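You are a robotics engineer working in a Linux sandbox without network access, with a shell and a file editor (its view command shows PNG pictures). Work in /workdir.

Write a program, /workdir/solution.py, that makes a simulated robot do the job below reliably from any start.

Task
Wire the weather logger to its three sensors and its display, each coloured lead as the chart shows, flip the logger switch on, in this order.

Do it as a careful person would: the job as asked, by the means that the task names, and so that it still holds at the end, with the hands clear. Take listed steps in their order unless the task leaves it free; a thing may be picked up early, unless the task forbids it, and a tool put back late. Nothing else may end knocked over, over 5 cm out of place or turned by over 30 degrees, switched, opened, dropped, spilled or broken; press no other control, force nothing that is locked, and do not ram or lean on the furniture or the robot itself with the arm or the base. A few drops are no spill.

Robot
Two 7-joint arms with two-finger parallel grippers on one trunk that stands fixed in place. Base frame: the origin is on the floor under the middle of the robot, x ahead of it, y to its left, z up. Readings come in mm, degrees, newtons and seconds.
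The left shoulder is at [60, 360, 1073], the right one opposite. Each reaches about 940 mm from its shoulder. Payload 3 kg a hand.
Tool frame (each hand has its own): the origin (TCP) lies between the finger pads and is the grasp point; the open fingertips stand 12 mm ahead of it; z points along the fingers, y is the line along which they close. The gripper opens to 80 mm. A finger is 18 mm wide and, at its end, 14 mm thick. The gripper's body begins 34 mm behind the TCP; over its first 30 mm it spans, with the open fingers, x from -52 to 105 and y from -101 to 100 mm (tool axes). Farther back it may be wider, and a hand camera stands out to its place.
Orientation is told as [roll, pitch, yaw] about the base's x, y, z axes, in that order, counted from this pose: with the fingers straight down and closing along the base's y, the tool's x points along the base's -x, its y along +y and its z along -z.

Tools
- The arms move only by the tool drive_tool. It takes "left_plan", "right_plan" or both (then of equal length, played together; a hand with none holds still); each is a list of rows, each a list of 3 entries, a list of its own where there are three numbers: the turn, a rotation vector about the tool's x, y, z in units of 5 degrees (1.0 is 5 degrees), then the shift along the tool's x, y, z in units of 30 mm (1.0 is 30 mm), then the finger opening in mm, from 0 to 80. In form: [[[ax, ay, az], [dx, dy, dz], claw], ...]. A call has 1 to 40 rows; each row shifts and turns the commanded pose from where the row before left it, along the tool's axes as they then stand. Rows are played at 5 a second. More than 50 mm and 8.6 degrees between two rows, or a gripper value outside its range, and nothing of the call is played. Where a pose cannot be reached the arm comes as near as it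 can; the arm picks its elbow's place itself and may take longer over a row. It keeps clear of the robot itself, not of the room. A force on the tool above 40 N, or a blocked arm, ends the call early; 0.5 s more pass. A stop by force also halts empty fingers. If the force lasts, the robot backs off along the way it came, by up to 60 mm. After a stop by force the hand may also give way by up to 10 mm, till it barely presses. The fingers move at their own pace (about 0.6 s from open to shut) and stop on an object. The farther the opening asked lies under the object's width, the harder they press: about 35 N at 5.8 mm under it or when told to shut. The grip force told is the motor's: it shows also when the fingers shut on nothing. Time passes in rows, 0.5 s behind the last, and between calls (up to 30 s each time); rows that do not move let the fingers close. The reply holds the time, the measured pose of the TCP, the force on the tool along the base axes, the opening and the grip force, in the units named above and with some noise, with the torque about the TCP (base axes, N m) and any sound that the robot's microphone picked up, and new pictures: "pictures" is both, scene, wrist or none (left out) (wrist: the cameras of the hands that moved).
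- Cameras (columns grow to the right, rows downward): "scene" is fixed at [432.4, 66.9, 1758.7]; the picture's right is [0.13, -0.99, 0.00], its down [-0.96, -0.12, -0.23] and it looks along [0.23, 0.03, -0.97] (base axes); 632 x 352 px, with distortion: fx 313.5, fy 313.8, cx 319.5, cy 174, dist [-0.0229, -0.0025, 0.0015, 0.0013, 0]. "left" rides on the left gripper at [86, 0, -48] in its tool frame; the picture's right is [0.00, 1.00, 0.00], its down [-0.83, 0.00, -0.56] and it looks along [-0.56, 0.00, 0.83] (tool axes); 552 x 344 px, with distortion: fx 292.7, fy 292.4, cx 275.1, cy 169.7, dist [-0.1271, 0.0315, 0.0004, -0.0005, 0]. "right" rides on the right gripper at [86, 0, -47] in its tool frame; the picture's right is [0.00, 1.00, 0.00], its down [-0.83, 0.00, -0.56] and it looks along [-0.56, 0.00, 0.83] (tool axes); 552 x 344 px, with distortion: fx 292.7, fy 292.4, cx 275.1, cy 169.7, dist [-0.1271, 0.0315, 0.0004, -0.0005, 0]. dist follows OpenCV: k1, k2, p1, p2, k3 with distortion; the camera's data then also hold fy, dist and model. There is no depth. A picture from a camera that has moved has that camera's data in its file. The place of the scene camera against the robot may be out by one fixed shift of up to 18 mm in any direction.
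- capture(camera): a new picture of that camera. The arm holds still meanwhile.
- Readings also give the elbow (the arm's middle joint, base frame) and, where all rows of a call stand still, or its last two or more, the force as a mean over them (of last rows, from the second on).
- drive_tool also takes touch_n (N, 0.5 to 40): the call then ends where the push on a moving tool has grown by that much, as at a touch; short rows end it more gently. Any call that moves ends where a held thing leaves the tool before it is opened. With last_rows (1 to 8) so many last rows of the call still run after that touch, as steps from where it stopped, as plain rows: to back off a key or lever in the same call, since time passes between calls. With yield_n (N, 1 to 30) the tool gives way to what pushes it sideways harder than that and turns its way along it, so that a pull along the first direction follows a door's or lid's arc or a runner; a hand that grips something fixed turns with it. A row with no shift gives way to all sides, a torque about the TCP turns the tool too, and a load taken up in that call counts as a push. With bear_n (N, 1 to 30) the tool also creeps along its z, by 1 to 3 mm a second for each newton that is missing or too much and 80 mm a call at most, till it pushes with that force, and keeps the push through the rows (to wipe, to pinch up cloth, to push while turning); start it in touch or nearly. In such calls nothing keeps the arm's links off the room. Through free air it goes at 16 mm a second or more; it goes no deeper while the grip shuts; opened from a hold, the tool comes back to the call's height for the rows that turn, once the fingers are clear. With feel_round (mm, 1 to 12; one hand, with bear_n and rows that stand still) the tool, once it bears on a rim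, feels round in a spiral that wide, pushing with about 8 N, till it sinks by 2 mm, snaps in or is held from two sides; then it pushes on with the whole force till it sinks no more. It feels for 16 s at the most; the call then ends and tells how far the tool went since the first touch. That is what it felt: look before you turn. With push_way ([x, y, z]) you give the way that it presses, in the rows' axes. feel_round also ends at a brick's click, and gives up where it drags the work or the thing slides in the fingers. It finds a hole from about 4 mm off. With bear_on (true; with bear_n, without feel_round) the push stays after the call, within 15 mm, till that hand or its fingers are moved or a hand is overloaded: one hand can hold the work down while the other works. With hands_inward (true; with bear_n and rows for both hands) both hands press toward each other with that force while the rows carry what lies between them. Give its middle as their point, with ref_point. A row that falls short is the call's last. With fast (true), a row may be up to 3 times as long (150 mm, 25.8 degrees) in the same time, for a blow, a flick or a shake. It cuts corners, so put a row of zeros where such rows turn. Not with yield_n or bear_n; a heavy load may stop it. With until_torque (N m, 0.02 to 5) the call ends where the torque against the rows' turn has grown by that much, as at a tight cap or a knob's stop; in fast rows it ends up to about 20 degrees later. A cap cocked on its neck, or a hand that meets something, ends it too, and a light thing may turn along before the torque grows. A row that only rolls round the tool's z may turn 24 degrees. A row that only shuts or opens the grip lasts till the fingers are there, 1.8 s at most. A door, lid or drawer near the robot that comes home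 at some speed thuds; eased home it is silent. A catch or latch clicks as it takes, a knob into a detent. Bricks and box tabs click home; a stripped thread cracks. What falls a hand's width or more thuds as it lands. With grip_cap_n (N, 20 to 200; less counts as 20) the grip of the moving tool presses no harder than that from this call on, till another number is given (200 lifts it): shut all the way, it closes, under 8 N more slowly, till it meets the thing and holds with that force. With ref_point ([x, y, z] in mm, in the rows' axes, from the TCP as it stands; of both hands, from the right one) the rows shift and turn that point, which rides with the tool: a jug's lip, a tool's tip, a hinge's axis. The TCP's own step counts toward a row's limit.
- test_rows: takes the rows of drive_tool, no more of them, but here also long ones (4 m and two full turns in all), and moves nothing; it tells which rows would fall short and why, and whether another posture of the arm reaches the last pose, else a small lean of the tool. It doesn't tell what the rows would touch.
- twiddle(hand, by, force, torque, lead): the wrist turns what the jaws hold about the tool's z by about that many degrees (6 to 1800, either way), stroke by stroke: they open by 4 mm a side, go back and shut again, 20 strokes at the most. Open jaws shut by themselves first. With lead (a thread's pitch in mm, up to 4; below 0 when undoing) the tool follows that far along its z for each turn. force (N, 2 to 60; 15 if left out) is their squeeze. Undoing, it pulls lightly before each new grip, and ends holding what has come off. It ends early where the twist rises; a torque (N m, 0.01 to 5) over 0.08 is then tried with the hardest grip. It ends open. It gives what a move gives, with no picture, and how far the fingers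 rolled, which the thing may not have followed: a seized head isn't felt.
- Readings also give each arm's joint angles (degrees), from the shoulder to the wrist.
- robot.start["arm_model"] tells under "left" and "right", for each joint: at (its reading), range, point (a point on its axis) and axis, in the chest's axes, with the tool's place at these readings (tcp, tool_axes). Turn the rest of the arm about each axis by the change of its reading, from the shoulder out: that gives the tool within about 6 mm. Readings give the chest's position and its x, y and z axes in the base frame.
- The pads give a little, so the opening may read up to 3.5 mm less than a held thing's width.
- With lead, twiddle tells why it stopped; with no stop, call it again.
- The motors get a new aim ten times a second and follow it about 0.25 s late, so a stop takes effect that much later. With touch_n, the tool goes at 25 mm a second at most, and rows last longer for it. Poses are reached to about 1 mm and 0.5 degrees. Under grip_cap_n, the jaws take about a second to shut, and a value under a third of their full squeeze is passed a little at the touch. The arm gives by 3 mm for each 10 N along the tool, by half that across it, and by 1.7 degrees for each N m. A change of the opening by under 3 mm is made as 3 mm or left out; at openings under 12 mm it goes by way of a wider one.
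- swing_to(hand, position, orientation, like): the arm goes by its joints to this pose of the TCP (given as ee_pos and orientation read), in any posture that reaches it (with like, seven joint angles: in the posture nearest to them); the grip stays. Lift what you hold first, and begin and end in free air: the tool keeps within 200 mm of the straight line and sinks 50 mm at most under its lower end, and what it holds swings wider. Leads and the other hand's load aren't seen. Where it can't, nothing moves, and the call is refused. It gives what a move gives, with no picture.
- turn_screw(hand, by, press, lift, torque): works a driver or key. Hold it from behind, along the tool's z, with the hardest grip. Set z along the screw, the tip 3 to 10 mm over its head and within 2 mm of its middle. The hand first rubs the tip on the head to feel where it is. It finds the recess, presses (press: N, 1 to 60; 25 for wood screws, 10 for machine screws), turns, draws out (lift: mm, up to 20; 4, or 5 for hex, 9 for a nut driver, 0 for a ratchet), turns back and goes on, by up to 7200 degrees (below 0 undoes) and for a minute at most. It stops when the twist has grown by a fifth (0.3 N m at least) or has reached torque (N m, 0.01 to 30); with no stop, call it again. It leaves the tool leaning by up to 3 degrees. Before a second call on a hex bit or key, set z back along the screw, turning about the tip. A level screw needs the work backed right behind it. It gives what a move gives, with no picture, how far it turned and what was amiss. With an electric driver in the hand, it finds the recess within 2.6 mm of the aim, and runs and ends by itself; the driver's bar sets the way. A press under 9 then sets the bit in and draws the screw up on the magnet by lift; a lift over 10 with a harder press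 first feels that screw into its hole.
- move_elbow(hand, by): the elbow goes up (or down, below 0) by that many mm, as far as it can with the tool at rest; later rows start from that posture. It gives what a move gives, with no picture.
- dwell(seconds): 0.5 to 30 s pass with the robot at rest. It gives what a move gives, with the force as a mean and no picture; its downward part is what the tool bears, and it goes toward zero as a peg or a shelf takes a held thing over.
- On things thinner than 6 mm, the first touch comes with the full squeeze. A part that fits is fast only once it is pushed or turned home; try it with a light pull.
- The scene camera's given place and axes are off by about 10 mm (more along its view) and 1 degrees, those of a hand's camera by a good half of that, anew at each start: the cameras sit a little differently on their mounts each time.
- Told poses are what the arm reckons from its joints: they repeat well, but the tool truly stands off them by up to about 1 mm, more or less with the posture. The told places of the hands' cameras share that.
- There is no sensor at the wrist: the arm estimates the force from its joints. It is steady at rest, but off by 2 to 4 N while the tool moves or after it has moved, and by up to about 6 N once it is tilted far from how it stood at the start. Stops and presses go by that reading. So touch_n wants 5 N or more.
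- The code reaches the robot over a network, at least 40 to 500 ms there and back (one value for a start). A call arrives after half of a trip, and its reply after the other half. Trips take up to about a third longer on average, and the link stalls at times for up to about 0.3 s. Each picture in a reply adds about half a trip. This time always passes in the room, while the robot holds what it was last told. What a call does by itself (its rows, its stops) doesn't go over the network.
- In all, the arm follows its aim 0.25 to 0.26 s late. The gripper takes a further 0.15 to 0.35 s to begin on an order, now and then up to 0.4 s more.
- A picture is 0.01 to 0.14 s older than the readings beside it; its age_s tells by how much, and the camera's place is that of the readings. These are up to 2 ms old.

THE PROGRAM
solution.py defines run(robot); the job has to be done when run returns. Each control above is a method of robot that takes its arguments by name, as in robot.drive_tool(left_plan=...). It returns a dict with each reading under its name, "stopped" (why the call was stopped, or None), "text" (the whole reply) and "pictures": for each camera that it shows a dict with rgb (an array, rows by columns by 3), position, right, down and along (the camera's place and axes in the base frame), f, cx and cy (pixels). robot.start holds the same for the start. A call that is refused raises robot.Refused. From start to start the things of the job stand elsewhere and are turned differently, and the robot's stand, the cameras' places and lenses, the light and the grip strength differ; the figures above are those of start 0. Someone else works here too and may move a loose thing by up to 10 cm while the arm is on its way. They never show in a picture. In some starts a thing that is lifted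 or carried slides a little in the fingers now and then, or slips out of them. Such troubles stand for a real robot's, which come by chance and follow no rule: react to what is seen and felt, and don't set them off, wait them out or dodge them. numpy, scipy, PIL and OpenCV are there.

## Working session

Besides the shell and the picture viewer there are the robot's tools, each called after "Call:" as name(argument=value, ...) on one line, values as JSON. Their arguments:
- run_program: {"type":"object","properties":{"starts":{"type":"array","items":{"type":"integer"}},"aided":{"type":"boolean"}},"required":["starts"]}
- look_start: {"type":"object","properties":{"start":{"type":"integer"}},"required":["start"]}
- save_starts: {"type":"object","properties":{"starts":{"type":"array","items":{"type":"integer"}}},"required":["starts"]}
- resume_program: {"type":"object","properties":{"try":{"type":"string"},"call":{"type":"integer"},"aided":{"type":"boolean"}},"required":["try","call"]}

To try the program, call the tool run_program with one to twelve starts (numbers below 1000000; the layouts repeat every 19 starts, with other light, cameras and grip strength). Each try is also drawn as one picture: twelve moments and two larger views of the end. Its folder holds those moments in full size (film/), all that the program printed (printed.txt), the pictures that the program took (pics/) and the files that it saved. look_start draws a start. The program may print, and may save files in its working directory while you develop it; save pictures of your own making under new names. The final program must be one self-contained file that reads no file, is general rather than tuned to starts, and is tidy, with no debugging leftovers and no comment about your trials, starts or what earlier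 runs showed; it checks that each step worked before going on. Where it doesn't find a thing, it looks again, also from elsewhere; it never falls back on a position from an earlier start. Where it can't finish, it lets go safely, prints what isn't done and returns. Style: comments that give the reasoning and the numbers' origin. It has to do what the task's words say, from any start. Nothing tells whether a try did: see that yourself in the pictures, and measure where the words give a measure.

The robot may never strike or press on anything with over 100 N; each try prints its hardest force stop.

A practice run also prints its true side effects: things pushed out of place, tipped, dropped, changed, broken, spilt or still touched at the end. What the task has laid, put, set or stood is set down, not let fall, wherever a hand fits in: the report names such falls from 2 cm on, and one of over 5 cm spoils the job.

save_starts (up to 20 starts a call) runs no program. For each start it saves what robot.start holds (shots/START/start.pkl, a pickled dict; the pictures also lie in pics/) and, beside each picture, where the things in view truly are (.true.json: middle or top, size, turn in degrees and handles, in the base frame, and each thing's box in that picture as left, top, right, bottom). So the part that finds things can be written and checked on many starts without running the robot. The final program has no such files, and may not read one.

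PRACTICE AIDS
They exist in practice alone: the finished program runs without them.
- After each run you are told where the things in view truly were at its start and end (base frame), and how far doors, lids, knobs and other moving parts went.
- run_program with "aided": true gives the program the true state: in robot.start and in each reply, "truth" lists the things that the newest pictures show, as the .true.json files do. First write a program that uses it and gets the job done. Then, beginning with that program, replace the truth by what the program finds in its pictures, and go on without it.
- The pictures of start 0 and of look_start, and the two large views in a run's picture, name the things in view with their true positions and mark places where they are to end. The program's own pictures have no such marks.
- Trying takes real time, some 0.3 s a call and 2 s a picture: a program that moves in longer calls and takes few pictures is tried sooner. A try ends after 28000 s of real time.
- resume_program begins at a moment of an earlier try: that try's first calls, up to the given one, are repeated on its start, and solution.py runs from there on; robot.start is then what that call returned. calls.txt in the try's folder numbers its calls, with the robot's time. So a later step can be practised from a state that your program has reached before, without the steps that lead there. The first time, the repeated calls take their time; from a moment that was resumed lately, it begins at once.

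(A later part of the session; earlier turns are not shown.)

```bash
cd /workdir && cmp solution.py runs/039_start208/solution.py && cmp solution.py runs/030_start190/solution.py && echo identical && python3 -m py_compile solution.py && wc -l solution.py && grep -n -E "truth|open\(|pickle|LOG|imread|np\.load|print\(" solution.py; cat runs/030_start*/printed.txt runs/039_start*/printed.txt | sort | uniq -c
```

```text
identical
1454 solution.py
812:        print('Setback:', trouble)
1451:        print('Done: all eight plugs are home and the logger is on.')
1454:        print(f'Not done: {trouble}. {len(rig.wired)} of 8 plugs are home, and the logger is not on.')
     19 Done: all eight plugs are home and the logger is on.
      1 Setback: the green plug did not go into its socket
      2 Setback: the yellow plug is not held by its sides (opening 0.0 mm)
```

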